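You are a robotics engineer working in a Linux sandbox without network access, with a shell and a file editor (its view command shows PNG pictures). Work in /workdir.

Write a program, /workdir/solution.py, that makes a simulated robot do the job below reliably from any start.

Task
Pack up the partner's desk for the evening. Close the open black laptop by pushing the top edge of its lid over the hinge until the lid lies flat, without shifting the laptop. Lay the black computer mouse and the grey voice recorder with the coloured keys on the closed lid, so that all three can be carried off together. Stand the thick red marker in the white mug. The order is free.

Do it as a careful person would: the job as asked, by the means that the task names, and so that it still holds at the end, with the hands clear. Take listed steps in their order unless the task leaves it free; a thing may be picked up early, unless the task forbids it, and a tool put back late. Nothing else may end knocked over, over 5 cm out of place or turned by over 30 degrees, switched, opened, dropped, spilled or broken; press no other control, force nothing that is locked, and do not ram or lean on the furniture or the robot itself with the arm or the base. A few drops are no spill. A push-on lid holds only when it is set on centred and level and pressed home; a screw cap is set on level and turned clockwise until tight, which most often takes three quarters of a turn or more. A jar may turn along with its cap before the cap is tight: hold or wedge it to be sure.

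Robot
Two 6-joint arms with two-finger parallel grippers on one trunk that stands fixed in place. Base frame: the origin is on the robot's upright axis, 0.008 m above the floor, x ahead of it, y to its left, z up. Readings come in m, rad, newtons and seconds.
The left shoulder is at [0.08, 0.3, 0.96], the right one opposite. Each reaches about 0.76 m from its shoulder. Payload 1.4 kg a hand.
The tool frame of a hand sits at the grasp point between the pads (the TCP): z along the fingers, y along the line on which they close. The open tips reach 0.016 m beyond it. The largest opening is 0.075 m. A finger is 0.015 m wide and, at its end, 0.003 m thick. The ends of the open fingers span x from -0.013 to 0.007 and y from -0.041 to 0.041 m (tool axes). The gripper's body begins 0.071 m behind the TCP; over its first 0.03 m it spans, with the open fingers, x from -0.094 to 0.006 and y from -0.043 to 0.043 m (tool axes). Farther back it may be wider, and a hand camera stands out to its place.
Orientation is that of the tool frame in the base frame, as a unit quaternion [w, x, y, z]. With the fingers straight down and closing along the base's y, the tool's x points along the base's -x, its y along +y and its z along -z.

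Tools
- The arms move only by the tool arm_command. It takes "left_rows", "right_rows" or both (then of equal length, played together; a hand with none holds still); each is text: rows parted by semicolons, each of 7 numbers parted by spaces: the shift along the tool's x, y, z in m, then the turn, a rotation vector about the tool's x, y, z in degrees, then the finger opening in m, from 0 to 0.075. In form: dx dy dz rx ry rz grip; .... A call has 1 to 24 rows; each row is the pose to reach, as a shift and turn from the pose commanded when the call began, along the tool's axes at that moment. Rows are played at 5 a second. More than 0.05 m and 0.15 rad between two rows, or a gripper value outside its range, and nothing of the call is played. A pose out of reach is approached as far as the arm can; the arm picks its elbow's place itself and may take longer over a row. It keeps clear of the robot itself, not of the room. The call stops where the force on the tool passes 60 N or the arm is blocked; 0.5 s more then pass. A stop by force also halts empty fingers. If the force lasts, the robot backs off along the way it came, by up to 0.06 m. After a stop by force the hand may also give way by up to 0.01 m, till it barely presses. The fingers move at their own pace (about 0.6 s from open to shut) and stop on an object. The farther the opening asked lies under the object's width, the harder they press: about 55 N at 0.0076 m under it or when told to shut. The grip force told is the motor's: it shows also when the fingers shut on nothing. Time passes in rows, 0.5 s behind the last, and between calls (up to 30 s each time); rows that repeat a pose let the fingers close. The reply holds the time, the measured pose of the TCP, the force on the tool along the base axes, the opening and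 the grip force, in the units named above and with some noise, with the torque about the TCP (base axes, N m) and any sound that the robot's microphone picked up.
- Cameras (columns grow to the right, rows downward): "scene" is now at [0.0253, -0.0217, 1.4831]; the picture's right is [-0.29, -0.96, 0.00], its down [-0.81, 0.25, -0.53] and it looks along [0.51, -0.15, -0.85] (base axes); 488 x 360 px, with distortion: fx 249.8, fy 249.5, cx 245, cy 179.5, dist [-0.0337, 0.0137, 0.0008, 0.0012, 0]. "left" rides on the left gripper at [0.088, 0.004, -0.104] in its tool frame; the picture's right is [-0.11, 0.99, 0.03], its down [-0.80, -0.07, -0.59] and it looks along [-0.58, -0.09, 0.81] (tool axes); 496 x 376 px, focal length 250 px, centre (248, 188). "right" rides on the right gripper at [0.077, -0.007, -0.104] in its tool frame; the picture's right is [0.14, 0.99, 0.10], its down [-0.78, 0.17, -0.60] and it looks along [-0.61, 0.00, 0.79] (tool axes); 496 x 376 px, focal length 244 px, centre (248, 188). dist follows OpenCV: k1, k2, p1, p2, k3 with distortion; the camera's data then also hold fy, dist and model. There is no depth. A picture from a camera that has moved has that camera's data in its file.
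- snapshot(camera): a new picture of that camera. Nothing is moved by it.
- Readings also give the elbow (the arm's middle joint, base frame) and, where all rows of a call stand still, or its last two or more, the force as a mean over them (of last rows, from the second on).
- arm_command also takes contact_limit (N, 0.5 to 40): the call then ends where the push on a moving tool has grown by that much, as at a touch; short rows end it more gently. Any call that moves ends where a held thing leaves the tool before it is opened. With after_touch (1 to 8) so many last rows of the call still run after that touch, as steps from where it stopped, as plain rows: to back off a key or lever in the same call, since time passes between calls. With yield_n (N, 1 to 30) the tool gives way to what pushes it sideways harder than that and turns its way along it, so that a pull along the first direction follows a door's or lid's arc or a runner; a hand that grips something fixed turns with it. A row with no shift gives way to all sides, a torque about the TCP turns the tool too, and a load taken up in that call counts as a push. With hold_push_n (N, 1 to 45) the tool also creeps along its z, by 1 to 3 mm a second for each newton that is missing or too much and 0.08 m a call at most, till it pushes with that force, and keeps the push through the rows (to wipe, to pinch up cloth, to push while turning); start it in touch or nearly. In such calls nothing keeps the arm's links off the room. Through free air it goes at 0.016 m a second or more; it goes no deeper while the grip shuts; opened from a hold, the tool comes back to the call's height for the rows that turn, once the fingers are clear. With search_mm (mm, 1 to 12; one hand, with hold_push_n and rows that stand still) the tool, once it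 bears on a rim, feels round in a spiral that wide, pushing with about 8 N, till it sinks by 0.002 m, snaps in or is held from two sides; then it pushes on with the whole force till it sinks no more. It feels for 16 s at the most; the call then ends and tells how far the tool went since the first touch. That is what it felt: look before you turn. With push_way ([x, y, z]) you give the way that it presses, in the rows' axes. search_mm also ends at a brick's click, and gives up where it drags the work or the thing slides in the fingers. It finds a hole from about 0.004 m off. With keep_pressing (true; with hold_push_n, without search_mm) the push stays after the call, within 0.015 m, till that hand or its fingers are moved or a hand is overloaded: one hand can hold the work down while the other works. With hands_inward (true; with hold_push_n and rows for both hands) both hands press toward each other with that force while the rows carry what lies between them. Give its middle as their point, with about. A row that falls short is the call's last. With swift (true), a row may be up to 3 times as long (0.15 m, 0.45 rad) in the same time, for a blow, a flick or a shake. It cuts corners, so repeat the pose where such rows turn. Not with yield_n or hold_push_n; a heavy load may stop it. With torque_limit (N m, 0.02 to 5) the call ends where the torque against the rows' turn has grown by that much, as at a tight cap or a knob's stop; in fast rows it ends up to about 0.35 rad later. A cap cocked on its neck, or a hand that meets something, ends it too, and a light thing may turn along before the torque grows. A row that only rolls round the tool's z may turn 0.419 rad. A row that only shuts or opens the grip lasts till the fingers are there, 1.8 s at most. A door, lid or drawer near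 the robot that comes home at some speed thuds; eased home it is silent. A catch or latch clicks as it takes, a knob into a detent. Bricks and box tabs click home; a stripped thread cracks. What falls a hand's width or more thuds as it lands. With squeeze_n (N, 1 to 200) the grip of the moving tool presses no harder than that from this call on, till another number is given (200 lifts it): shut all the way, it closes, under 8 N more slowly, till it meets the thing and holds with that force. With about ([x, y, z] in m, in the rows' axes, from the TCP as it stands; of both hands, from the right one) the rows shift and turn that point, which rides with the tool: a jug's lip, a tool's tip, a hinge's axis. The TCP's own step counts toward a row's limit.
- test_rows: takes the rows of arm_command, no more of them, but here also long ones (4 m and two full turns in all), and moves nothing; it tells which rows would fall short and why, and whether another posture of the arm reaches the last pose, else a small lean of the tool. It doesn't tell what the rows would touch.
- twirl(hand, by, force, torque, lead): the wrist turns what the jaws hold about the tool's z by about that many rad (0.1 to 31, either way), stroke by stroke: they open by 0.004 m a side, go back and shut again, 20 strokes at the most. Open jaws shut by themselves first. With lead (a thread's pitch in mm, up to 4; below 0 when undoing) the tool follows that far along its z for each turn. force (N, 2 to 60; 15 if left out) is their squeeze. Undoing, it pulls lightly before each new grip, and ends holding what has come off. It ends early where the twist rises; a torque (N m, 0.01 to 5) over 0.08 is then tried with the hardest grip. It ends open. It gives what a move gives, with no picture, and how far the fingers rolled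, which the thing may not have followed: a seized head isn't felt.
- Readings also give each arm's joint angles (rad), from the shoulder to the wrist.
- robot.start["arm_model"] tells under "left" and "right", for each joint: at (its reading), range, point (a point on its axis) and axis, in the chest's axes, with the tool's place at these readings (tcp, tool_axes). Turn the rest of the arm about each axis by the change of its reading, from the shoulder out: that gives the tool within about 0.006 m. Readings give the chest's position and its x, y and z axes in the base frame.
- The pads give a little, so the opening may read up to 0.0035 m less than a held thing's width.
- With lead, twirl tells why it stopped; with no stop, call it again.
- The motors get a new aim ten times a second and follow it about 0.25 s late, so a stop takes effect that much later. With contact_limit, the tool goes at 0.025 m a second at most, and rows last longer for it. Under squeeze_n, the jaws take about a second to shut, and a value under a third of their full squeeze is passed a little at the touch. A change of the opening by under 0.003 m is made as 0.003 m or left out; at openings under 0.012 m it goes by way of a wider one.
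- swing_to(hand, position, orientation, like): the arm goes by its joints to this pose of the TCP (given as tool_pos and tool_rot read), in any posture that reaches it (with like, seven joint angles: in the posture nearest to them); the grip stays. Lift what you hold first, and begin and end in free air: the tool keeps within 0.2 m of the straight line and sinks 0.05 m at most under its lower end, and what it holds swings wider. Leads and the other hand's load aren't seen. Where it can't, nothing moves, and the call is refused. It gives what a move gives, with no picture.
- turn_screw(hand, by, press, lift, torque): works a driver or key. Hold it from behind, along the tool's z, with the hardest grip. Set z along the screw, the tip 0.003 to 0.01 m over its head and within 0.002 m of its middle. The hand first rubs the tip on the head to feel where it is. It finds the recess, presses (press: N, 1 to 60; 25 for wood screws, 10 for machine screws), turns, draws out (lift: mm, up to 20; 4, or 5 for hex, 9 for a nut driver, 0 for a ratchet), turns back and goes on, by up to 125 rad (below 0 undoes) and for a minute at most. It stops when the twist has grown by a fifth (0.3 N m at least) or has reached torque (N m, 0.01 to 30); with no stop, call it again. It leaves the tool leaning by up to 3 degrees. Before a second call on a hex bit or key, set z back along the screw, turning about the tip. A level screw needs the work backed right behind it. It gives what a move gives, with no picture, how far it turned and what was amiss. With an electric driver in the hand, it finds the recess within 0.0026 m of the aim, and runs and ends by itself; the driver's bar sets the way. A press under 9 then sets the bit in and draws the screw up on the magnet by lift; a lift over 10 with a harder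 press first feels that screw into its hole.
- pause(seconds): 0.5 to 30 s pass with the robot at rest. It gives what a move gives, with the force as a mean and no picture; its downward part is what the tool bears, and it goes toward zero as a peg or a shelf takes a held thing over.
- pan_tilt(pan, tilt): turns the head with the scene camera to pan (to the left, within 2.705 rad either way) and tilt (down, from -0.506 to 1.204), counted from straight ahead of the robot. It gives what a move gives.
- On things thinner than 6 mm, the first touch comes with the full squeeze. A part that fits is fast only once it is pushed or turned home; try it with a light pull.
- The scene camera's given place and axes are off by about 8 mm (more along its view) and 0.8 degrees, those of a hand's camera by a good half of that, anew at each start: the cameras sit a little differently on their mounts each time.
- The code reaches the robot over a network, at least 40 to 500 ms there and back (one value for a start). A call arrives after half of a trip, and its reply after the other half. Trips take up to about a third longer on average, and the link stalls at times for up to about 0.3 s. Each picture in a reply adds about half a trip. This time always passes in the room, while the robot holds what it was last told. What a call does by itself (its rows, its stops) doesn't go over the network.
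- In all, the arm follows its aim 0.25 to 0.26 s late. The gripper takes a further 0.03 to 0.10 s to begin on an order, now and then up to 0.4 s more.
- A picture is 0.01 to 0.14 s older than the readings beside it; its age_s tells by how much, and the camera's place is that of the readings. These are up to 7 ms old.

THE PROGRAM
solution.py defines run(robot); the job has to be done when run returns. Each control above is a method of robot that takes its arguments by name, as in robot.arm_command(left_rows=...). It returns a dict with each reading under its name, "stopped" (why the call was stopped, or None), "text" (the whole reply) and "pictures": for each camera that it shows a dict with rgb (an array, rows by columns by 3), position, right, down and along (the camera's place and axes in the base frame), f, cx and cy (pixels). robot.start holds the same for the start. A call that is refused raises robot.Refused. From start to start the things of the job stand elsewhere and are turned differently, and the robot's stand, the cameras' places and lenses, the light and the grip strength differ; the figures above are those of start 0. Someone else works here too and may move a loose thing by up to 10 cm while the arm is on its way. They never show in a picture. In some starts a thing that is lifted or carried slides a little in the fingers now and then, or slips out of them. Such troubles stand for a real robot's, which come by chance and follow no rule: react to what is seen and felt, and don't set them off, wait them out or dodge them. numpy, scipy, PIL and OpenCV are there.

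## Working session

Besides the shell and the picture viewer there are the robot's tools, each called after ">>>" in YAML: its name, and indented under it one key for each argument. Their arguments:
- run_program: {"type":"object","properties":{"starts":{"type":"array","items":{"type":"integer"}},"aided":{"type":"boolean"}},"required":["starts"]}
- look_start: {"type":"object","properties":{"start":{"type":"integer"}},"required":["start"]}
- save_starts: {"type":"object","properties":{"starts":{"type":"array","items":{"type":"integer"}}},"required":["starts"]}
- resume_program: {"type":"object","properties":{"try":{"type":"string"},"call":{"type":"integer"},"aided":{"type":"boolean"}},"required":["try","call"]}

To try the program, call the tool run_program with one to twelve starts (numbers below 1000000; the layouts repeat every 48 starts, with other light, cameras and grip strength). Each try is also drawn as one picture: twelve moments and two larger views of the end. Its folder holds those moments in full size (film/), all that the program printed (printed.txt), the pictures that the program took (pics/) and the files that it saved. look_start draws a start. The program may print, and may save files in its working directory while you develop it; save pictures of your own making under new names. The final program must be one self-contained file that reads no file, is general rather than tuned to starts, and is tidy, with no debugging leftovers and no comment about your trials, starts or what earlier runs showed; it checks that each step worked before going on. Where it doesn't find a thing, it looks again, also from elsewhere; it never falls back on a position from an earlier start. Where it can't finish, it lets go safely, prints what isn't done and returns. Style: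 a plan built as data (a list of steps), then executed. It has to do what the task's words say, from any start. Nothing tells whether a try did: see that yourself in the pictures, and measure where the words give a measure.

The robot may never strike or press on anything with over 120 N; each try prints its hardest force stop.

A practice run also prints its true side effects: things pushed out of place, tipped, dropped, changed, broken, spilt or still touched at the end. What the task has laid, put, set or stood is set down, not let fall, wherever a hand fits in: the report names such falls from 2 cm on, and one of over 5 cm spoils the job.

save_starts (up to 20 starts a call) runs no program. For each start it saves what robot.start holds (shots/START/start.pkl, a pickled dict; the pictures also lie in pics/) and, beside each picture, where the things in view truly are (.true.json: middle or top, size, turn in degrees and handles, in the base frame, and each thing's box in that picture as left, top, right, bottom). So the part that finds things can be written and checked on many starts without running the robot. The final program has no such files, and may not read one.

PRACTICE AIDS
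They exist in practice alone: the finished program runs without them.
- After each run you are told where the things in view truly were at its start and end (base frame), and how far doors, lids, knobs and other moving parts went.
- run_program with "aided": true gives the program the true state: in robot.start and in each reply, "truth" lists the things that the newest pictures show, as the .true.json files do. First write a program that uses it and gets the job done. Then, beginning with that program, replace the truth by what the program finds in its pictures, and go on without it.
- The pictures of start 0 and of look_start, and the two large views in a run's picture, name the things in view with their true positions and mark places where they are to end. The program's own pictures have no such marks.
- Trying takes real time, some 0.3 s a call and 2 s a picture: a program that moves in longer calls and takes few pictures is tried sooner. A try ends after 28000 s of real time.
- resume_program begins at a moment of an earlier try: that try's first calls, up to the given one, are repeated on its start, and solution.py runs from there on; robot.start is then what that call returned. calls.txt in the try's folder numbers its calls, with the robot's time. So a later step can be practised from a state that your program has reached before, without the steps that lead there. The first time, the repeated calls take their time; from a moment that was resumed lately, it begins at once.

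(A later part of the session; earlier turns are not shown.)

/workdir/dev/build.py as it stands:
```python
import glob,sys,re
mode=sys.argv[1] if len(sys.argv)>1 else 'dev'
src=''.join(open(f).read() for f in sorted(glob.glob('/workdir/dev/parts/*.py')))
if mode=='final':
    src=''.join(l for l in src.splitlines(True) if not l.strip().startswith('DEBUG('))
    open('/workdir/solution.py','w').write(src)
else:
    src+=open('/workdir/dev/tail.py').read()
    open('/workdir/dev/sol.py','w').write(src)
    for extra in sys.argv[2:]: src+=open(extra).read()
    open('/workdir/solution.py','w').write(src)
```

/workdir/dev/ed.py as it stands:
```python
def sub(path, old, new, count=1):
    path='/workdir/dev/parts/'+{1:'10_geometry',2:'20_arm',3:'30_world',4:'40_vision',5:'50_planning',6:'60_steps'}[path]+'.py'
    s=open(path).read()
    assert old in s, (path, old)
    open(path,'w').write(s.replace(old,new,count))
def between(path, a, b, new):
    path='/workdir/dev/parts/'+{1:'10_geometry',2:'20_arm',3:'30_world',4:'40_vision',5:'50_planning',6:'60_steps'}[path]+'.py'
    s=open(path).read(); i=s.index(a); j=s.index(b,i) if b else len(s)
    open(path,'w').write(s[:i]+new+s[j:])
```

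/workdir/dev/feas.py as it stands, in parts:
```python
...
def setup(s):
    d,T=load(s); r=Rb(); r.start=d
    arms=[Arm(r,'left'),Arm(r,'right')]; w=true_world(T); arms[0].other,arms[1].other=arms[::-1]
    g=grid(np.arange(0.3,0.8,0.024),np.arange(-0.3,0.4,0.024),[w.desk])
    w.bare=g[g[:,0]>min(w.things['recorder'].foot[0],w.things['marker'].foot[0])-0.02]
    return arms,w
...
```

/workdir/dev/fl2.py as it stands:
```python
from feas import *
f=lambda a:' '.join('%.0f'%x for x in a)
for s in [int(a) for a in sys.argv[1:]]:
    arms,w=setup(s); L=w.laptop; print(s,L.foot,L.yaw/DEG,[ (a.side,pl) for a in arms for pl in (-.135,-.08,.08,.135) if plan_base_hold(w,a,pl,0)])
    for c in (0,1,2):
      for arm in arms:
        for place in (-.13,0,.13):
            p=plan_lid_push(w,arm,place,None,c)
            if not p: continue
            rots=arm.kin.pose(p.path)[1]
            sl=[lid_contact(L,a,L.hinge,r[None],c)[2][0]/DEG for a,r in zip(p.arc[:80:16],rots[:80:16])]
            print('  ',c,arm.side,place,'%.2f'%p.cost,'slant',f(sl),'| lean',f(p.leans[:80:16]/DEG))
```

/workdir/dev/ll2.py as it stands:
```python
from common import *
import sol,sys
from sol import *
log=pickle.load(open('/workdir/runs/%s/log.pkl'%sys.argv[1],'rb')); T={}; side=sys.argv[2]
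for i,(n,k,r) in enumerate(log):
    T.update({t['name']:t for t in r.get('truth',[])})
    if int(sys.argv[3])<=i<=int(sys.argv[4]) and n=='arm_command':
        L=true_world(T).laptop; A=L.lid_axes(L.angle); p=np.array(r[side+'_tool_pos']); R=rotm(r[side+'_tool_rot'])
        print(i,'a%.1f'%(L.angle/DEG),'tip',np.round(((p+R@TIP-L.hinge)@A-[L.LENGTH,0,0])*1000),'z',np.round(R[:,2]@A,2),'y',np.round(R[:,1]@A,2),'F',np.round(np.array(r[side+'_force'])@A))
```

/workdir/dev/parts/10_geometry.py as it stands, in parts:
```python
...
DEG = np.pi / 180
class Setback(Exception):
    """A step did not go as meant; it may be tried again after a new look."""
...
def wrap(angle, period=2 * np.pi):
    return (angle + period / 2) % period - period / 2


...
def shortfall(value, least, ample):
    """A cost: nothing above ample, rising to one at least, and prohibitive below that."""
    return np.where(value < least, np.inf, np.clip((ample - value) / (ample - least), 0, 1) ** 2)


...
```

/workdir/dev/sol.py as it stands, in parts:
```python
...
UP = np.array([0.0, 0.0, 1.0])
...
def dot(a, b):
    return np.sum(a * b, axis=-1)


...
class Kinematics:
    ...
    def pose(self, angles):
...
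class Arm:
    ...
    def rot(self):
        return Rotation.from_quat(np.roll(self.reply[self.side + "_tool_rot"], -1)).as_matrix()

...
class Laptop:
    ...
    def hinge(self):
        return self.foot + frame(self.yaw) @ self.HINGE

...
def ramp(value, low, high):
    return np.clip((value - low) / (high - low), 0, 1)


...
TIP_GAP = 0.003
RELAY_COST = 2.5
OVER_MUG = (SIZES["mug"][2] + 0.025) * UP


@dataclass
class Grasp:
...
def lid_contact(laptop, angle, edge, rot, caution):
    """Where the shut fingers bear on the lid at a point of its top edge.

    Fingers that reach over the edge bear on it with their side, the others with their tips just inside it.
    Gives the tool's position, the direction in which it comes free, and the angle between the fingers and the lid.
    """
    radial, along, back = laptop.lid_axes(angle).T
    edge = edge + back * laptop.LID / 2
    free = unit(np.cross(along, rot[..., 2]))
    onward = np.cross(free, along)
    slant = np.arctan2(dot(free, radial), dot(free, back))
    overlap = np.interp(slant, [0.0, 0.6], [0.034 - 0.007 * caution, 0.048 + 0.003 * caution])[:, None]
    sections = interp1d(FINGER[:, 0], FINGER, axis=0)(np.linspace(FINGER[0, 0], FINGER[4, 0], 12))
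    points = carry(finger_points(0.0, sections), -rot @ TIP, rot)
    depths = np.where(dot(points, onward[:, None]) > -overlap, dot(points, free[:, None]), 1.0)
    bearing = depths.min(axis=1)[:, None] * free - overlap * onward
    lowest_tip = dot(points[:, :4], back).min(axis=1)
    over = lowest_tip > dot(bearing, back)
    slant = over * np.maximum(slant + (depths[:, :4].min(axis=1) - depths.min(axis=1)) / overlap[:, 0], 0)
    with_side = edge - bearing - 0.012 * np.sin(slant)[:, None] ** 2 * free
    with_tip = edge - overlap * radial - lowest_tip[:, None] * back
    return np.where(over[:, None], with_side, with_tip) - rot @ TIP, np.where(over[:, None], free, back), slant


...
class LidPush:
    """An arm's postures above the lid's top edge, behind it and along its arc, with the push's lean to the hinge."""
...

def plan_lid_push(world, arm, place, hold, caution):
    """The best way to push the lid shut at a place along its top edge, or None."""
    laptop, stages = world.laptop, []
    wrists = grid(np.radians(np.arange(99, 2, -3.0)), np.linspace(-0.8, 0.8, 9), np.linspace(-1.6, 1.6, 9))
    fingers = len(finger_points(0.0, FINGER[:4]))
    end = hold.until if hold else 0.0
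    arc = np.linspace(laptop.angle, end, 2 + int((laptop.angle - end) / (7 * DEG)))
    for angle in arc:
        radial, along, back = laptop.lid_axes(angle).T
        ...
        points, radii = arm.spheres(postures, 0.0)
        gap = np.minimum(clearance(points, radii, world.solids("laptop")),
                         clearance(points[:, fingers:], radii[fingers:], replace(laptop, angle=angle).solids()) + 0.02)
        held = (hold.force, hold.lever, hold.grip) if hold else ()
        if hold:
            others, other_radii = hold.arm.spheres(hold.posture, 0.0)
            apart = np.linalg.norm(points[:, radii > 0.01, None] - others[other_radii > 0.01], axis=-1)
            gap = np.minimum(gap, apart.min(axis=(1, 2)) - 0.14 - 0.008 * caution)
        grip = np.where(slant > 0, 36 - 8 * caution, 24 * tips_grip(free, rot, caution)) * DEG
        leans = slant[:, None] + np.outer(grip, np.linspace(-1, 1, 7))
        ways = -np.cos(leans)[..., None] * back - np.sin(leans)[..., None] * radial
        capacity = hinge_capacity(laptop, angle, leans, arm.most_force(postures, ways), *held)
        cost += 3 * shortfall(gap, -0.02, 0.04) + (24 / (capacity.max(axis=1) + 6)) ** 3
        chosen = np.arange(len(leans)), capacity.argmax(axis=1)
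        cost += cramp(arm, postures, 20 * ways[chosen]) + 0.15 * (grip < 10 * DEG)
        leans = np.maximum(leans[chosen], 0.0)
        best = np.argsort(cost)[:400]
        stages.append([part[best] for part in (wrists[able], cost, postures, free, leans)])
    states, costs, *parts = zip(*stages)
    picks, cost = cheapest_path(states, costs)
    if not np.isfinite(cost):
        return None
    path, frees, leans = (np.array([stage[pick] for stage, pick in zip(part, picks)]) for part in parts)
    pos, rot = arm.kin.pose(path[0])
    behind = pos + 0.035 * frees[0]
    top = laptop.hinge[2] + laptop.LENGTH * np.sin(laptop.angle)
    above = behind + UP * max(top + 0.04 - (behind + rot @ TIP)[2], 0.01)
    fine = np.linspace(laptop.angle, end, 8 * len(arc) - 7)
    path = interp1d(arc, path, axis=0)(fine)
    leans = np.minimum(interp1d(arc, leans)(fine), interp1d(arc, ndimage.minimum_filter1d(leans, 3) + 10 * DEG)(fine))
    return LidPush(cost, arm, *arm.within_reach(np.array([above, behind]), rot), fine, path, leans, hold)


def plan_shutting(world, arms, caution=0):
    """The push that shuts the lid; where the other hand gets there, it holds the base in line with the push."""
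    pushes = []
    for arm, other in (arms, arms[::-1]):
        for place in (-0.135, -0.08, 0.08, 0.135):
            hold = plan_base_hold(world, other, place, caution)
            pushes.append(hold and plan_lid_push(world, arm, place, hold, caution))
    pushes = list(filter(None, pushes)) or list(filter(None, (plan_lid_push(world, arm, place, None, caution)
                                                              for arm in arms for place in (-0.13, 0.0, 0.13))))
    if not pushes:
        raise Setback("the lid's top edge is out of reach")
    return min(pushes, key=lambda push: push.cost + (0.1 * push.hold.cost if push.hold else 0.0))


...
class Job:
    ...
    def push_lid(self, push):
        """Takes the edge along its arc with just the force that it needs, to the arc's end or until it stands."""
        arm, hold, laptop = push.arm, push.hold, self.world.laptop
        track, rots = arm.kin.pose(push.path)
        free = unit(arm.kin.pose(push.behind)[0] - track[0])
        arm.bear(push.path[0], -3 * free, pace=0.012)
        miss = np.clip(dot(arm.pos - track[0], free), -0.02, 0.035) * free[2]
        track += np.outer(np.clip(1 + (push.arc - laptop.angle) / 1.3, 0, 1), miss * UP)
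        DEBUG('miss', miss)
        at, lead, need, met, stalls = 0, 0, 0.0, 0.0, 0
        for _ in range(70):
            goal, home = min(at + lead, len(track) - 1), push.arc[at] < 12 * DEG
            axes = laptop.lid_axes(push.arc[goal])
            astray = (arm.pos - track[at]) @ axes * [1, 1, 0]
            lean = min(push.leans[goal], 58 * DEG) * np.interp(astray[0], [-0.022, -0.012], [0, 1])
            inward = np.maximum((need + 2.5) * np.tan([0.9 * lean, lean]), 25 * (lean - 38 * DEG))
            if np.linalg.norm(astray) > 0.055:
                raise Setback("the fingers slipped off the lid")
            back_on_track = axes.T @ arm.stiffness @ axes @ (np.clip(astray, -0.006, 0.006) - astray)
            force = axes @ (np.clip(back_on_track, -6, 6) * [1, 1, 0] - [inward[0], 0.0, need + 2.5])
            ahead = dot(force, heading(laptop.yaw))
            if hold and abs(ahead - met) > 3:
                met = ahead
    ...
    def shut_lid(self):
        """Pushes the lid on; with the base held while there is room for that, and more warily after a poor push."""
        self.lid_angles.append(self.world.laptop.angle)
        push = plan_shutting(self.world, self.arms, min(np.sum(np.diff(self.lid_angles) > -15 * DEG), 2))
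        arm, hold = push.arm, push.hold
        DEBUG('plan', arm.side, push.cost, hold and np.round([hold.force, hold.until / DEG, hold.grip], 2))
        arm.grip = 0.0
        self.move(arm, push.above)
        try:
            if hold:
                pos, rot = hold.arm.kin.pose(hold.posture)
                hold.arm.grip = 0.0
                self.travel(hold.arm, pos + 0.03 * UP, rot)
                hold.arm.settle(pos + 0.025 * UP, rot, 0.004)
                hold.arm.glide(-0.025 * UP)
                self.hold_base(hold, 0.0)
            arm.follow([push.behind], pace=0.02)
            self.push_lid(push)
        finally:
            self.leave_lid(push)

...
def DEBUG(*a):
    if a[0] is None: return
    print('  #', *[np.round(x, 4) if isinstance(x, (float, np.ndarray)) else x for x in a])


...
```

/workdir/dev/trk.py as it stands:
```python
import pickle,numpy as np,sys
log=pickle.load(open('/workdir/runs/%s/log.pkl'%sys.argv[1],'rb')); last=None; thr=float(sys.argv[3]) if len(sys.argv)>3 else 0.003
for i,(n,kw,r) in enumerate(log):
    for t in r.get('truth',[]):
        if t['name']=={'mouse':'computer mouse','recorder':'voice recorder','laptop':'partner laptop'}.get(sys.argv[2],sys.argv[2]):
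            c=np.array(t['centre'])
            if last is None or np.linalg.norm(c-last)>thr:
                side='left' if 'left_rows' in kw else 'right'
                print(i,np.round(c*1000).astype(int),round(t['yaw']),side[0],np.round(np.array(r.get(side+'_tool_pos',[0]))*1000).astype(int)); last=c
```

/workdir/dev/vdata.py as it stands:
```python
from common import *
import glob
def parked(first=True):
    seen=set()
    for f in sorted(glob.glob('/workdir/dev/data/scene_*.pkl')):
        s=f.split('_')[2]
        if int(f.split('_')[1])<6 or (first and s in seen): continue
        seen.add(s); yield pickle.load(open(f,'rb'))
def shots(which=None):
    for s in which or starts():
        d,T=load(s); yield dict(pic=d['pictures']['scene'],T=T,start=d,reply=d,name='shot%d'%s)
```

```bash
cd /workdir/dev; grep -n "def shortfall" -A4 parts/10_geometry.py; cat > e7.py <<'EOF'
from ed import *
sub(5,'''    slant = over * np.maximum(slant + (depths[:, :4].min(axis=1) - depths.min(axis=1)) / overlap[:, 0], 0)
''','''    taper = (depths[:, :4].min(axis=1) - depths.min(axis=1)) / overlap[:, 0]
    slant = over * np.maximum(slant + (1 - 0.4 * caution) * taper, 0)
''')
sub(5,'''RELAY_COST = 2.5
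''','''RELAY_COST = 2.5
# The most that a push on the lid leans toward the hinge.
MOST_LEAN = 58 * DEG
MOST_CAUTION = 2
''')
sub(6,'min(push.leans[goal], 58 * DEG)','min(push.leans[goal], MOST_LEAN)')
sub(5,'''        chosen = np.arange(len(leans)), capacity.argmax(axis=1)
''','''        cost += shortfall(MOST_LEAN + grip - slant, -20 * DEG, 15 * DEG)
        chosen = np.arange(len(leans)), capacity.argmax(axis=1)
''')
between(5,'def plan_shutting',None,'''def plan_shutting(world, arms, caution):
    """The push that shuts the lid; where the other hand gets there, it holds the base in line with the push.

    The greater the caution, the less the push relies on friction; an upright lid on a loose base takes the greatest.
    """
    pushes = []
    for arm, other in (arms, arms[::-1]):
        for place in (-0.135, -0.08, 0.08, 0.135):
            hold = plan_base_hold(world, other, place, caution)
            pushes.append(hold and plan_lid_push(world, arm, place, hold, caution))
    if not any(pushes):
        caution = MOST_CAUTION if world.laptop.angle > 70 * DEG else caution
        pushes = [plan_lid_push(world, arm, place, None, caution) for arm in arms for place in (-0.13, 0.0, 0.13)]
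    if not any(pushes):
        raise Setback("the lid's top edge is out of reach")
    return min(filter(None, pushes), key=lambda push: push.cost + (0.1 * push.hold.cost if push.hold else 0.0))
''')
sub(6,'''        push = plan_shutting(self.world, self.arms, min(np.sum(np.diff(self.lid_angles) > -15 * DEG), 2))
''','''        poor_pushes = np.sum(np.diff(self.lid_angles) > -15 * DEG)
        push = plan_shutting(self.world, self.arms, min(poor_pushes, MOST_CAUTION))
''')
EOF
python3 e7.py; cat > nohold.py <<'EOF'

PLAN = PLAN[:3]
def plan_base_hold(*a): return None
EOF
python3 build.py dev nohold.py; python3 fl2.py 19 33 | grep "^   2\|^[13]"; python3 - <<'EOF'
import sys; sys.path.insert(0,'/workdir/dev')
from feas import *
print([(s,round(wrap(w.laptop.yaw)/DEG)) for s in range(36) for w in [setup(s)[1]]])
EOF
```

```text
67:def shortfall(value, least, ample):
68-    """A cost: nothing above ample, rising to one at least, and prohibitive below that."""
69-    return np.where(value < least, np.inf, np.clip((ample - value) / (ample - least), 0, 1) ** 2)
70-
71-
19 [ 0.642 -0.361  0.748] 17.0 [('right', 0.135)]
   2 right -0.13 2.80 slant 59 46 44 19 0 | lean 79 66 56 34 24
   2 right 0 2.76 slant 52 45 35 20 0 | lean 72 65 55 34 24
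   2 right 0.13 3.58 slant 46 44 24 0 0 | lean 66 63 44 24 24
33 [ 0.628 -0.235  0.752] 12.0 [('left', 0.08), ('left', 0.135)]
   2 left 0.13 3.19 slant 63 49 40 23 0 | lean 76 69 54 43 24
   2 right -0.13 3.12 slant 49 46 36 19 0 | lean 69 66 56 34 24
   2 right 0 3.80 slant 43 45 25 0 0 | lean 63 65 45 24 24
   2 right 0.13 3.82 slant 44 46 19 0 0 | lean 64 66 39 24 24
[(0, 85), (1, 101), (2, 11), (3, 172), (4, 178), (5, 162), (6, 99), (7, 85), (8, -172), (9, 89), (10, 109), (11, 84), (12, 97), (13, 81), (14, 85), (15, 19), (16, 176), (17, 90), (18, 96), (19, 17), (20, 67), (21, 140), (22, 106), (23, 94), (24, 89), (25, 44), (26, 171), (27, 83), (28, 84), (29, 90), (30, 99), (31, 91), (32, -178), (33, 12), (34, 108), (35, 83)]
```

>>> run_program:
  starts: [67,115,163,63,81,129]
  aided: true

```text
start 67: the program ran to its end; ended at 133 s after 129 calls; force stops 0; side effects: none; picture: runs/042_start67/film.png
truly, at the start (base frame, m): partner laptop lid middle [0.498, -0.405, 0.887], turned to 103.9 degrees (shut 0.0, open 105.0); computer mouse middle [0.757, -0.02, 0.768], turned -4.0 degrees; partner laptop middle [0.642, -0.361, 0.756], turned 107.0 degrees; voice recorder middle [0.564, -0.034, 0.759], turned 70.0 degrees; marker middle [0.539, 0.241, 0.757], turned 68.0 degrees; mug middle [0.647, 0.152, 0.796], turned -17.0 degrees; voice recorder record key middle [0.567, -0.035, 0.772], slid to -0.0 (shut 0.0, open 0.002); voice recorder stop key middle [0.588, -0.043, 0.772], slid to -0.0 (shut 0.0, open 0.002); voice recorder play key middle [0.609, -0.05, 0.772], slid to -0.0 (shut 0.0, open 0.002)
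truly, at the end (base frame, m): partner laptop lid middle [0.676, -0.363, 0.77], turned to -0.0 degrees (shut 0.0, open 105.0); computer mouse middle [0.757, -0.02, 0.768], turned -4.0 degrees; partner laptop middle [0.676, -0.363, 0.756], turned 116.0 degrees; voice recorder middle [0.564, -0.034, 0.759], turned 70.0 degrees; marker middle [0.539, 0.241, 0.757], turned 68.0 degrees; mug middle [0.647, 0.152, 0.796], turned -17.0 degrees
truly, parts that move: partner laptop lid turns from 0 (shut) to 105 (open) degrees: 103.9 at the start, -0 to 103.9 on the way, -0 at the end; voice recorder record key slides from 0 (shut) to 2 (open) mm: -0 at the start, -0 to -0 on the way, -0 at the end; voice recorder stop key slides from 0 (shut) to 2 (open) mm: -0 at the start, -0 to -0 on the way, -0 at the end; voice recorder play key slides from 0 (shut) to 2 (open) mm: -0 at the start, -0 to -0 on the way, -0 at the end; partner laptop print key slides from 0 (shut) to 2 (open) mm: -0 at the start, -0 to -0 on the way, -0 at the end; partner laptop power key slides from 0 (shut) to 2 (open) mm: -0 at the start, -0 to -0 on the way, -0 at the end
The desk is packed up.

start 115: the program ran to its end; ended at 186 s after 132 calls; force stops 0; side effects: partner laptop was pushed out of place; picture: runs/042_start115/film.png
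truly, at the start (base frame, m): partner laptop lid middle [0.498, -0.405, 0.887], turned to 103.9 degrees (shut 0.0, open 105.0); computer mouse middle [0.757, -0.02, 0.768], turned -4.0 degrees; partner laptop middle [0.642, -0.361, 0.756], turned 107.0 degrees; voice recorder middle [0.564, -0.034, 0.759], turned 70.0 degrees; marker middle [0.539, 0.241, 0.757], turned 68.0 degrees; mug middle [0.647, 0.152, 0.796], turned -17.0 degrees; voice recorder record key middle [0.567, -0.035, 0.772], slid to -0.0 (shut 0.0, open 0.002); voice recorder stop key middle [0.588, -0.043, 0.772], slid to -0.0 (shut 0.0, open 0.002); voice recorder play key middle [0.609, -0.05, 0.772], slid to -0.0 (shut 0.0, open 0.002)
truly, at the end (base frame, m): partner laptop lid middle [0.709, -0.265, 0.888], turned to 100.8 degrees (shut 0.0, open 105.0); computer mouse middle [0.757, -0.02, 0.768], turned -4.0 degrees; partner laptop middle [0.844, -0.316, 0.756], turned 69.0 degrees; voice recorder middle [0.564, -0.034, 0.759], turned 70.0 degrees; marker middle [0.539, 0.241, 0.757], turned 68.0 degrees; mug middle [0.647, 0.152, 0.796], turned -17.0 degrees
truly, parts that move: partner laptop lid turns from 0 (shut) to 105 (open) degrees: 103.9 at the start, 100.8 to 103.9 on the way, 100.8 at the end; voice recorder record key slides from 0 (shut) to 2 (open) mm: -0 at the start, -0 to -0 on the way, -0 at the end; voice recorder stop key slides from 0 (shut) to 2 (open) mm: -0 at the start, -0 to -0 on the way, -0 at the end; voice recorder play key slides from 0 (shut) to 2 (open) mm: -0 at the start, -0 to -0 on the way, -0 at the end; partner laptop print key slides from 0 (shut) to 2 (open) mm: -0 at the start, -0 to -0 on the way, -0 at the end; partner laptop power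 key slides from 0 (shut) to 2 (open) mm: -0 at the start, -0 to -0 on the way, -0 at the end
Setback: the fingers slipped off the lid
Setback: the fingers slipped off the lid
Setback: the lid's top edge is out of reach
Setback: the lid's top edge is out of reach
Setback: the lid's top edge is out of reach
Setback: the lid's top edge is out of reach
Setback: the lid's top edge is out of reach
Setback: the lid's top edge is out of reach
Setback: the lid's top edge is out of reach
Setback: the lid's top edge is out of reach
Setback: the lid's top edge is out of reach
Setback: the lid's top edge is out of reach
Not done: shut the laptop

start 163: the program ran to its end; ended at 246 s after 170 calls; force stops 0; side effects: none; picture: runs/042_start163/film.png
truly, at the start (base frame, m): partner laptop lid middle [0.498, -0.405, 0.887], turned to 103.9 degrees (shut 0.0, open 105.0); computer mouse middle [0.757, -0.02, 0.768], turned -4.0 degrees; partner laptop middle [0.642, -0.361, 0.756], turned 107.0 degrees; voice recorder middle [0.564, -0.034, 0.759], turned 70.0 degrees; marker middle [0.539, 0.241, 0.757], turned 68.0 degrees; mug middle [0.647, 0.152, 0.796], turned -17.0 degrees; voice recorder record key middle [0.567, -0.035, 0.772], slid to -0.0 (shut 0.0, open 0.002); voice recorder stop key middle [0.588, -0.043, 0.772], slid to -0.0 (shut 0.0, open 0.002); voice recorder play key middle [0.609, -0.05, 0.772], slid to -0.0 (shut 0.0, open 0.002)
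truly, at the end (base frame, m): partner laptop lid middle [0.646, -0.358, 0.77], turned to -0.0 degrees (shut 0.0, open 105.0); computer mouse middle [0.757, -0.02, 0.768], turned -4.0 degrees; partner laptop middle [0.646, -0.358, 0.756], turned 107.0 degrees; voice recorder middle [0.564, -0.034, 0.759], turned 70.0 degrees; marker middle [0.539, 0.241, 0.757], turned 68.0 degrees; mug middle [0.647, 0.152, 0.796], turned -17.0 degrees
truly, parts that move: partner laptop lid turns from 0 (shut) to 105 (open) degrees: 103.9 at the start, -0 to 103.9 on the way, -0 at the end; voice recorder record key slides from 0 (shut) to 2 (open) mm: -0 at the start, -0 to -0 on the way, -0 at the end; voice recorder stop key slides from 0 (shut) to 2 (open) mm: -0 at the start, -0 to -0 on the way, -0 at the end; voice recorder play key slides from 0 (shut) to 2 (open) mm: -0 at the start, -0 to -0 on the way, -0 at the end; partner laptop print key slides from 0 (shut) to 2 (open) mm: -0 at the start, -0 to -0 on the way, -0 at the end; partner laptop power key slides from 0 (shut) to 2 (open) mm: -0 at the start, -0 to -0 on the way, -0 at the end
Setback: the fingers slipped off the lid
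The desk is packed up.

start 63: the program ran to its end; ended at 280 s after 331 calls; force stops 0; side effects: partner laptop was pushed out of place; picture: runs/042_start63/film.png
truly, at the start (base frame, m): partner laptop lid middle [0.519, -0.221, 0.892], turned to 101.0 degrees (shut 0.0, open 105.0); computer mouse middle [0.679, 0.148, 0.771], turned -156.0 degrees; partner laptop middle [0.656, -0.173, 0.76], turned 109.0 degrees; voice recorder middle [0.589, 0.135, 0.763], turned -8.0 degrees; marker middle [0.519, 0.171, 0.761], turned -86.0 degrees; mug middle [0.644, 0.323, 0.8], turned 28.0 degrees; partner laptop power key middle [0.515, -0.064, 0.767], slid to -0.0 (shut 0.0, open 0.002); voice recorder stop key middle [0.586, 0.109, 0.776], slid to -0.0 (shut 0.0, open 0.002); voice recorder play key middle [0.583, 0.087, 0.776], slid to -0.0 (shut 0.0, open 0.002); partner laptop print key middle [0.566, -0.047, 0.767], slid to -0.0 (shut 0.0, open 0.002)
truly, at the end (base frame, m): partner laptop lid middle [0.704, -0.15, 0.855], turned to 42.4 degrees (shut 0.0, open 105.0); computer mouse middle [0.679, 0.148, 0.771], turned -156.0 degrees; partner laptop middle [0.734, -0.141, 0.76], turned 107.0 degrees; voice recorder middle [0.589, 0.135, 0.763], turned -8.0 degrees; marker middle [0.519, 0.171, 0.761], turned -86.0 degrees; mug middle [0.644, 0.323, 0.8], turned 28.0 degrees
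truly, parts that move: partner laptop lid turns from 0 (shut) to 105 (open) degrees: 101 at the start, 42.4 to 101 on the way, 42.4 at the end; partner laptop power key slides from 0 (shut) to 2 (open) mm: -0 at the start, -0 to -0 on the way, -0 at the end; voice recorder stop key slides from 0 (shut) to 2 (open) mm: -0 at the start, -0 to -0 on the way, -0 at the end; voice recorder play key slides from 0 (shut) to 2 (open) mm: -0 at the start, -0 to -0 on the way, -0 at the end; partner laptop print key slides from 0 (shut) to 2 (open) mm: -0 at the start, -0 to -0 on the way, -0 at the end
Setback: stopped in row 4 (right hand): the arm was blocked (hand on something outside); the commanded pose is now the measured one
Setback: the lid's top edge is out of reach
Setback: the lid's top edge is out of reach
Setback: the lid's top edge is out of reach
Setback: the lid's top edge is out of reach
Setback: the lid's top edge is out of reach
Setback: the lid's top edge is out of reach
Setback: the lid's top edge is out of reach
Setback: the lid's top edge is out of reach
Setback: the lid's top edge is out of reach
Not done: shut the laptop

start 81: the program ran to its end; ended at 151 s after 105 calls; force stops 0; side effects: partner laptop was pushed out of place; picture: runs/042_start81/film.png
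truly, at the start (base frame, m): partner laptop lid middle [0.479, -0.266, 0.889], turned to 105.0 degrees (shut 0.0, open 105.0); computer mouse middle [0.724, 0.098, 0.772], turned 130.0 degrees; partner laptop middle [0.628, -0.235, 0.759], turned 102.0 degrees; voice recorder middle [0.549, 0.128, 0.763], turned -90.0 degrees; marker middle [0.532, 0.271, 0.761], turned -36.0 degrees; mug middle [0.735, 0.224, 0.799], turned -107.0 degrees; voice recorder play key middle [0.501, 0.128, 0.775], slid to -0.0 (shut 0.0, open 0.002); voice recorder stop key middle [0.523, 0.128, 0.775], slid to -0.0 (shut 0.0, open 0.002); voice recorder record key middle [0.545, 0.128, 0.775], slid to -0.0 (shut 0.0, open 0.002); partner laptop print key middle [0.555, -0.097, 0.766], slid to -0.0 (shut 0.0, open 0.002)
truly, at the end (base frame, m): partner laptop lid middle [0.702, -0.213, 0.892], turned to 99.3 degrees (shut 0.0, open 105.0); computer mouse middle [0.724, 0.098, 0.772], turned 130.0 degrees; partner laptop middle [0.822, -0.138, 0.759], turned 122.0 degrees; voice recorder middle [0.549, 0.128, 0.763], turned -90.0 degrees; marker middle [0.532, 0.271, 0.761], turned -36.0 degrees; mug middle [0.735, 0.224, 0.799], turned -107.0 degrees
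truly, parts that move: partner laptop lid turns from 0 (shut) to 105 (open) degrees: 105 at the start, 99.3 to 105 on the way, 99.3 at the end; voice recorder play key slides from 0 (shut) to 2 (open) mm: -0 at the start, -0 to -0 on the way, -0 at the end; voice recorder stop key slides from 0 (shut) to 2 (open) mm: -0 at the start, -0 to -0 on the way, -0 at the end; voice recorder record key slides from 0 (shut) to 2 (open) mm: -0 at the start, -0 to -0 on the way, -0 at the end; partner laptop print key slides from 0 (shut) to 2 (open) mm: -0 at the start, -0 to -0 on the way, -0 at the end
Setback: stopped in row 15 (right hand): the arm was blocked; the commanded pose is now the measured one
Setback: the right arm did not get to where it was sent
Setback: the lid's top edge is out of reach
Setback: the lid's top edge is out of reach
Setback: the lid's top edge is out of reach
Setback: the lid's top edge is out of reach
Setback: the lid's top edge is out of reach
Setback: the lid's top edge is out of reach
Setback: the lid's top edge is out of reach
Setback: the lid's top edge is out of reach
Setback: the lid's top edge is out of reach
Setback: the lid's top edge is out of reach
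Setback: the lid's top edge is out of reach
Not done: shut the laptop

start 129: the program ran to its end; ended at 138 s after 99 calls; force stops 0; side effects: none; picture: runs/042_start129/film.png
truly, at the start (base frame, m): partner laptop lid middle [0.479, -0.266, 0.889], turned to 105.0 degrees (shut 0.0, open 105.0); computer mouse middle [0.724, 0.098, 0.772], turned 130.0 degrees; partner laptop middle [0.628, -0.235, 0.759], turned 102.0 degrees; voice recorder middle [0.549, 0.128, 0.763], turned -90.0 degrees; marker middle [0.532, 0.271, 0.761], turned -36.0 degrees; mug middle [0.735, 0.224, 0.799], turned -107.0 degrees; voice recorder play key middle [0.501, 0.128, 0.775], slid to -0.0 (shut 0.0, open 0.002); voice recorder stop key middle [0.523, 0.128, 0.775], slid to -0.0 (shut 0.0, open 0.002); voice recorder record key middle [0.545, 0.128, 0.775], slid to -0.0 (shut 0.0, open 0.002); partner laptop print key middle [0.555, -0.097, 0.766], slid to -0.0 (shut 0.0, open 0.002)
truly, at the end (base frame, m): partner laptop lid middle [0.668, -0.245, 0.773], turned to -0.0 degrees (shut 0.0, open 105.0); computer mouse middle [0.724, 0.098, 0.772], turned 130.0 degrees; partner laptop middle [0.667, -0.246, 0.759], turned 113.0 degrees; voice recorder middle [0.549, 0.128, 0.763], turned -90.0 degrees; marker middle [0.532, 0.271, 0.761], turned -36.0 degrees; mug middle [0.735, 0.224, 0.799], turned -107.0 degrees
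truly, parts that move: partner laptop lid turns from 0 (shut) to 105 (open) degrees: 105 at the start, -0 to 105 on the way, -0 at the end; voice recorder play key slides from 0 (shut) to 2 (open) mm: -0 at the start, -0 to -0 on the way, -0 at the end; voice recorder stop key slides from 0 (shut) to 2 (open) mm: -0 at the start, -0 to -0 on the way, -0 at the end; voice recorder record key slides from 0 (shut) to 2 (open) mm: -0 at the start, -0 to -0 on the way, -0 at the end; partner laptop print key slides from 0 (shut) to 2 (open) mm: -0 at the start, -0 to -0 on the way, -0 at the end
The desk is packed up.
```

```bash
cd /workdir; ls runs | tail -7; tail -3 solution.py; for s in 115 67; do cut -c1-130 runs/042_start$s/debug.txt | grep -v "cand\|red in" | sed -n '/STEP shut/,$p' | head -22; done; cd dev; python3 trk.py 042_start115 laptop | head -8
```

```text
041_start77
042_start115
042_start129
042_start163
042_start63
042_start67
042_start81

PLAN = PLAN[:3]
def plan_base_hold(*a): return None
  # STEP shut the laptop
  # plan right 2.7464 None
  # miss -0.0001
  #    lid 104 [1. 0.] [-6.  0. -3.] 1 103.9
  #    lid 104 [-4.  4.] [-5.  0. -6.] 0 103.9
  #    lid 101 [-10.   8.] [-4.  1. -7.] 0 103.2
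  #    lid 96 [-29.  15.] [-0. -3. -5.] 0 103.2
  #    lid 91 [-19.  14.] [-1. -2. -5.] 0 103.0
  #    lid 85 [-21.  14.] [ 0. -2. -5.] 0 102.9
  #    lid 81 [-21.  16.] [ 0. -2. -6.] 0 102.6
  #    lid 67 [-11.  14.] [-0.  0. -3.] 0 102.6
Setback: the fingers slipped off the lid
  #    snap 64 scene
  # survey L(0,4,-1|0 a103.6/102.6) rec(0,-6,-1|14) mug(1,-2,-1|-3) mar(4,5,-1|0) mou(6,-3,-1|9)
  # STEP shut the laptop
  # plan right 5.2482 None
  # miss 0.0026
  #    lid 100 [-1. -4.] [-4.  1. -1.] 0 102.6
  #    lid 95 [-15. -13.] [-1.  1. -1.] 0 102.6
  #    lid 92 [ -4. -10.] [-5.  2. -3.] 0 102.5
  #    lid 91 [  2. -11.] [-5.  2. -6.] 0 102.5
  #    lid 90 [  4. -12.] [-5.  1. -7.] 0 102.5
  # STEP shut the laptop
  # plan right 2.7186 None
  # miss 0.0038
  #    lid 104 [ 3. -0.] [-6.  1. -4.] 1 103.9
  #    lid 104 [-1.  1.] [-6.  2. -8.] 2 103.9
  #    lid 102 [-2.  2.] [ -8.   3. -10.] 0 100.4
  #    lid 96 [-14.   2.] [ -5.   3. -10.] 0 94.9
  #    lid 89 [-15.  -1.] [-3.  3. -9.] 0 87.9
  #    lid 80 [-12.  -4.] [-2.  4. -7.] 0 79.4
  #    lid 74 [-47.   1.] [ 2.  4. -8.] 0 77.2
  #    lid 68 [-20.  -6.] [ 2.  3. -7.] 0 77.1
  #    lid 62 [-6. -9.] [-1.  2. -7.] 0 67.4
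  #    lid 60 [-28.  -6.] [ 3.  0. -5.] 0 64.5
  #    lid 58 [-42.  -3.] [ 4.  2. -3.] 0 64.5
  #    lid 58 [-29.  -1.] [ 3.  0. -7.] 1 64.4
  #    lid 58 [-28.  -0.] [ 3.  2. -6.] 0 64.3
  #    lid 57 [-22.  -1.] [ 3.  1. -8.] 1 64.3
  #    lid 48 [-25.  -1.] [ 3.  2. -6.] 0 63.9
  #    lid 47 [-39.   2.] [  5.  -5. -17.] 1 63.9
  #    lid 45 [-40.   1.] [  3.  -1. -21.] 0 62.0
  #    lid 42 [-40.   3.] [  2.   0. -22.] 0 58.9
  #    lid 38 [-38.   5.] [  2.   1. -21.] 0 54.0
0 [ 642 -361  756] 107 r [ 270 -584  886]
46 [ 647 -358  756] 106 r [ 375 -432  986]
48 [ 659 -354  756] 106 r [ 389 -420  971]
50 [ 668 -347  756] 103 r [ 406 -415  987]
52 [ 687 -343  756] 101 r [ 427 -408  990]
54 [ 705 -338  757] 98 r [ 449 -399  995]
56 [ 719 -334  756] 96 r [ 472 -394 1002]
58 [ 725 -331  756] 94 r [ 498 -369  942]
```

```bash
cd /workdir/dev; python3 ll2.py 042_start115 right 38 58;  python3 ll2.py 042_start67 right 38 62; grep -n "class Kinematics" -A78 parts/10_geometry.py
```

```text
38 a103.9 tip [ 51.  12. 223.] z [-0.85 -0.37  0.37] y [-0.43  0.9  -0.08] F [-3.  1.  7.]
39 a103.9 tip [ 70.  -8. 130.] z [-0.61 -0.67  0.42] y [-0.21  0.65  0.73] F [ 0. -1.  3.]
40 a103.9 tip [ 30.  -9. 139.] z [-0.61 -0.67  0.41] y [-0.22  0.65  0.73] F [ 2.  1. -1.]
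42 a103.9 tip [  7.  -8. 110.] z [-0.62 -0.67  0.4 ] y [-0.22  0.64  0.73] F [ 2. -1.  5.]
44 a103.9 tip [  1.  -4. 112.] z [-0.64 -0.65  0.41] y [-0.23  0.67  0.7 ] F [ 9. -0.  7.]
46 a103.9 tip [ -3.  -6. 110.] z [-0.66 -0.65  0.38] y [-0.24  0.66  0.71] F [10. -1. 12.]
48 a103.2 tip [-20.   1. 112.] z [-0.7  -0.63  0.34] y [-0.26  0.67  0.7 ] F [ 8.  0. 13.]
50 a103.2 tip [ -4. -20. 101.] z [-0.6  -0.74  0.31] y [-0.23  0.52  0.82] F [-2. -0. 13.]
52 a103.0 tip [ -3. -25.  99.] z [-0.63 -0.71  0.3 ] y [-0.18  0.52  0.84] F [-0. -0. 16.]
54 a102.9 tip [  0. -36.  91.] z [-0.64 -0.73  0.25] y [-0.18  0.46  0.87] F [-1.  0. 12.]
56 a102.6 tip [  5. -45.  81.] z [-0.66 -0.73  0.19] y [-0.16  0.37  0.91] F [ 4. -2.  8.]
58 a102.6 tip [-62. -31.  71.] z [-0.8  -0.58  0.17] y [0.01 0.26 0.97] F [ 2. -1.  1.]
38 a103.9 tip [ 53. -47. 222.] z [-0.84 -0.37  0.39] y [-0.4   0.91  0.  ] F [-2.  3.  6.]
39 a103.9 tip [  70. -123.  119.] z [-0.59 -0.61  0.53] y [0.02 0.64 0.77] F [-1.  2.  4.]
40 a103.9 tip [  41. -123.  126.] z [-0.59 -0.61  0.52] y [0.01 0.64 0.77] F [ 1. -2. -4.]
42 a103.9 tip [  21. -123.  104.] z [-0.59 -0.61  0.53] y [0.03 0.64 0.77] F [ 4.  3. 12.]
44 a103.9 tip [  16. -121.  105.] z [-0.62 -0.59  0.52] y [0.02 0.65 0.76] F [10. -1.  3.]
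46 a103.9 tip [  16. -121.  104.] z [-0.62 -0.59  0.52] y [0.03 0.65 0.76] F [11.  1. 16.]
48 a100.4 tip [  -3. -120.  104.] z [-0.7  -0.58  0.42] y [-0.08  0.65  0.76] F [17. -1. 15.]
50 a94.9 tip [ -12. -123.  102.] z [-0.72 -0.62  0.33] y [-0.19  0.62  0.76] F [12.  1. 19.]
52 a87.9 tip [ -19. -126.   99.] z [-0.74 -0.62  0.25] y [-0.26  0.6   0.75] F [ 8. -2. 17.]
54 a79.4 tip [ -67. -119.   90.] z [-0.83 -0.56  0.02] y [-0.41  0.63  0.66] F [ 7. -2. 16.]
56 a77.2 tip [ -41. -129.   76.] z [-0.65 -0.76 -0.03] y [-0.62  0.51  0.6 ] F [-3. -4. 11.]
58 a77.1 tip [ -35. -130.   52.] z [-0.68 -0.73 -0.11] y [-0.65  0.51  0.56] F [-2.  1. 18.]
60 a67.4 tip [ -80. -127.   68.] z [-0.7  -0.68 -0.23] y [-0.69  0.56  0.45] F [ 3. -2. 13.]
62 a64.5 tip [-101. -128.   22.] z [-0.6  -0.54 -0.59] y [-0.77  0.59  0.25] F [-1. -3. -0.]
72:class Kinematics:
73-    """Closed-form model of one arm: a yaw joint, three pitch joints, a sideways joint and a roll."""
74-
75-    MOVING = [0, 1, 3, 4, 5, 6]
76-
77-    def __init__(self, model, chest):
78-        point = np.array(model["point"])[self.MOVING] + chest
79-        axis = np.array(model["axis"])[self.MOVING]
80-        tcp, rot = np.array(model["tcp"]) + chest, np.array(model["tool_axes"]).T
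81-        wrist = point[5] + axis[5] * dot(point[4] - point[5], axis[5])
82-        self.base = np.array([point[0, 0], point[0, 1], point[1, 2]])
83-        self.offset = np.linalg.norm(point[1] - self.base)
84-        self.links = [np.linalg.norm(b - a) for a, b in zip(point[1:4], [point[2], point[3], wrist])]
85-        self.wrist_in_tool = rot.T @ (wrist - tcp)
86-        angles = self.solve(tcp, rot)[0]
87-        across = heading(angles[0] + np.pi / 2)
88-        own_axes = [UP, across, across, across, unit(np.cross(across, rot[:, 2])), rot[:, 2]]
89-        self.sign = np.sign(dot(axis, np.array(own_axes)))
90-        self.zero = np.array(model["at"])[self.MOVING] - self.sign * angles
91-        ends = (np.array(model["range"])[self.MOVING] - self.zero[:, None]) * self.sign[:, None]
92-        self.low, self.high = ends.min(axis=1), ends.max(axis=1)
93-
94-    def solve(self, pos, rot):
95-        """Angles for tool poses, and the length that the arm has to spare."""
96-        upper, fore, neck = self.links
97-        wrist = pos + rot @ self.wrist_in_tool - self.base
98-        yaw = np.arctan2(wrist[..., 1], wrist[..., 0])
99-        out, across = heading(yaw), heading(yaw + np.pi / 2)
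100-        z = rot[..., 2]
101-        side = -np.arcsin(np.clip(dot(z, across), -1, 1))
102-        pitch = np.arctan2(-z[..., 2], dot(z, out))
103-        side_axis = unit(np.cross(across, z))
104-        roll = np.arctan2(-dot(side_axis, rot[..., 1]), dot(side_axis, rot[..., 0]))
105-        r = np.hypot(wrist[..., 0], wrist[..., 1]) - self.offset - neck * np.cos(pitch)
106-        h = wrist[..., 2] + neck * np.sin(pitch)
107-        span = np.hypot(r, h)
108-        elbow = np.arccos(np.clip((span ** 2 - upper ** 2 - fore ** 2) / (2 * upper * fore), -1, 1))
109-        shoulder = -np.arctan2(h, r) - np.arctan2(fore * np.sin(elbow), upper + fore * np.cos(elbow))
110-        angles = np.stack([yaw, shoulder, elbow, wrap(pitch - shoulder - elbow), side, roll], axis=-1)
111-        return angles, upper + fore - span
112-
113-    def chain(self, angles):
114-        """Shoulder, elbow, last pitch joint and wrist point."""
115-        out = heading(angles[..., 0])
116-        points = [self.base + self.offset * out]
117-        pitches = np.cumsum(angles[..., 1:4], axis=-1)
118-        for k, length in enumerate(self.links):
119-            pitch = pitches[..., k, None]
120-            points.append(points[-1] + length * (np.cos(pitch) * out - np.sin(pitch) * UP))
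121-        return np.stack(points, axis=-2)
122-
123-    def pose(self, angles):
124-        chain = self.chain(angles)
125-        neck = unit(chain[..., 3, :] - chain[..., 2, :])
126-        across = heading(angles[..., 0] + np.pi / 2)
127-        side, roll = angles[..., 4, None], angles[..., 5, None]
128-        z = np.cos(side) * neck - np.sin(side) * across
129-        side_axis = np.cross(across, neck)
130-        x = np.cos(roll) * side_axis + np.sin(roll) * np.cross(z, side_axis)
131-        rot = np.stack([x, np.cross(z, x), z], axis=-1)
132-        return chain[..., 3, :] - rot @ self.wrist_in_tool, rot
133-
134-    def levers(self, angles):
135-        """How the tool moves with each joint (m per rad), and the joints' axes."""
136-        chain, (pos, rot) = self.chain(angles), self.pose(angles)
137-        across = heading(angles[..., 0] + np.pi / 2)
138-        side_axis = np.cross(across, unit(chain[..., 3, :] - chain[..., 2, :]))
139-        axes = np.stack([UP + 0 * across, across, across, across, side_axis, rot[..., 2]], axis=-2)
140-        points = chain[..., [0, 0, 1, 2, 3, 3], :]
141-        points[..., 0, :] = self.base
142-        return np.cross(axes, pos[..., None, :] - points), axes
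143-
144-    def from_readings(self, readings):
145-        return (np.array(readings)[self.MOVING] - self.zero) * self.sign
146-
147-    def to_readings(self, angles):
148-        readings = np.zeros(7)
149-        readings[self.MOVING] = self.zero + self.sign * angles
150-        return readings
```

```bash
cd /workdir/dev; cat > e8.py <<'EOF'
from ed import *
sub(5,'(1 - 0.4 * caution) * taper','taper')
sub(5,'''# The most that a push on the lid leans toward the hinge.
MOST_LEAN = 58 * DEG
MOST_CAUTION = 2
''','')
sub(6,'min(push.leans[goal], MOST_LEAN) * np.interp(astray[0], [-0.022, -0.012], [0, 1])','push.leans[goal] * np.interp(astray[0], [-0.022, -0.012], [0, 1])')
sub(6,'MOST_CAUTION','2')
sub(5,'''        cost += shortfall(MOST_LEAN + grip - slant, -20 * DEG, 15 * DEG)
''','''        cost += 6 * looseness(angle, hold) * (1 - dot(rot[..., 1], along) ** 2)
''')
sub(5,'''def plan_lid_push(''','''def looseness(angle, hold):
    """From 0 to 1, how much it is left to the pushing hand to keep the laptop in place by bearing on the lid's edge."""
    return ramp(angle, 48 * DEG, 70 * DEG) * (hold is None)


def plan_lid_push(''')
sub(5,'''    return LidPush(cost''','''    leans = np.minimum(leans, (58 + 9 * looseness(fine, hold)) * DEG)
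    return LidPush(cost''')
sub(5,'''        caution = MOST_CAUTION if world.laptop.angle > 70 * DEG else caution
''','')
sub(5,'''the less the push relies on friction; an upright lid on a loose base takes the greatest.''','''the less the push relies on friction.''')
sub(6,'''        DEBUG('miss', miss)
''','''        track -= np.outer(looseness(push.arc, hold), 0.018 * UP)
        DEBUG('miss', miss)
''')
EOF
python3 e8.py; python3 build.py dev nohold.py; cat > fl2.py <<'EOF'
from feas import *
f=lambda a:' '.join('%.0f'%x for x in a)
for s in [int(a) for a in sys.argv[1:]]:
    arms,w=setup(s); L=w.laptop; print(s)
    for c in (0,):
      for arm in arms:
        for place in (-.13,0,.13):
            p=plan_lid_push(w,arm,place,None,c)
            if not p: continue
            rots=arm.kin.pose(p.path)[1]; k=np.s_[:81:16]
            sl=[lid_contact(L,a,L.hinge,r[None],c)[2][0]/DEG for a,r in zip(p.arc[k],rots[k])]
            print('  ',c,arm.side,place,'%.2f'%p.cost,'slant',f(sl),'| lean',f(p.leans[k]/DEG),'| pitch',f(p.path[k,1:4].sum(1)/DEG),'| side',f(p.path[k,4]/DEG),'| roll',f(p.path[k,5]/DEG))
EOF
python3 fl2.py 19 33 15
```

```text
19
   0 right -0.13 2.47 slant 44 29 28 43 0 0 | lean 67 65 52 34 24 16 | pitch 72 60 60 54 42 36 | side -1 -1 11 10 -1 -1 | roll -47 -47 -47 -48 -47 -47
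   0 right 0 1.97 slant 67 34 18 23 0 0 | lean 67 67 54 34 24 16 | pitch 84 72 72 63 51 48 | side 11 11 11 22 -1 -1 | roll -25 -24 -24 -24 -24 -24
   0 right 0.13 1.88 slant 55 31 20 13 0 0 | lean 67 67 56 44 24 16 | pitch 87 81 75 72 60 54 | side 11 11 23 23 23 -0 | roll -1 -1 -0 -23 -23 -23
33
   0 left 0.13 3.29 slant 38 31 22 51 77 0 | lean 67 67 58 39 34 16 | pitch 60 51 45 42 47 36 | side -12 -13 -13 -2 9 -13 | roll -47 -47 -47 -48 -49 -70
   0 right -0.13 2.29 slant 45 34 44 20 0 0 | lean 67 67 56 44 24 16 | pitch 72 75 72 63 51 45 | side 11 11 23 23 23 11 | roll -24 -24 -24 -24 -23 -23
   0 right 0 2.02 slant 45 34 21 36 0 0 | lean 67 67 57 46 24 16 | pitch 72 75 75 63 57 48 | side 11 11 11 35 23 11 | roll -0 -0 -0 0 0 -0
   0 right 0.13 2.04 slant 55 33 19 16 0 0 | lean 67 67 55 46 24 16 | pitch 87 72 72 69 54 48 | side 0 -11 -11 -23 -23 -11 | roll 1 0 0 0 0 0
15
   0 left 0.13 2.54 slant 42 28 22 42 0 0 | lean 67 64 58 42 24 8 | pitch 63 51 54 51 42 39 | side -12 -13 -1 9 -2 -13 | roll -71 -47 -48 -48 -47 -47
   0 right -0.13 2.15 slant 42 29 41 75 0 0 | lean 67 65 53 34 24 8 | pitch 72 60 57 57 39 36 | side 11 11 22 34 11 11 | roll -24 -24 -24 -24 -23 -23
   0 right 0 1.90 slant 42 28 16 50 0 0 | lean 67 64 52 34 24 16 | pitch 72 72 60 60 45 42 | side 11 11 23 35 11 11 | roll -0 -0 -0 -23 -23 -23
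   0 right 0.13 1.91 slant 41 27 17 48 0 0 | lean 67 63 53 34 24 16 | pitch 72 72 63 63 45 42 | side -11 -11 -23 -35 -11 -11 | roll 0 0 -0 22 23 23
```

```bash
cd /workdir/dev; python3 - <<'EOF'
from ed import *
sub(5,'36 - 8 * caution,','36 - 8 * max(caution, 1.5 * looseness(angle, hold)),')
EOF
python3 build.py dev nohold.py; python3 fl2.py 19 | cut -c1-150
```

```text
19
   0 right -0.13 2.51 slant 57 42 28 43 0 0 | lean 67 66 52 34 24 16 | pitch 66 69 60 54 42 36 | side 11 11 11 10 -1 -1 | roll -48 -48 -47 -48 -47 -47
   0 right 0 2.12 slant 53 59 48 23 0 0 | lean 67 67 56 34 24 16 | pitch 81 80 71 63 51 48 | side 11 23 22 22 -1 -1 | roll -25 -24 -24 -24 -24 -24
   0 right 0.13 2.02 slant 55 43 33 13 0 0 | lean 67 67 57 41 24 16 | pitch 87 84 78 72 60 54 | side 11 23 23 23 23 -0 | roll -1 -0 -23 -23 -23 -23
```

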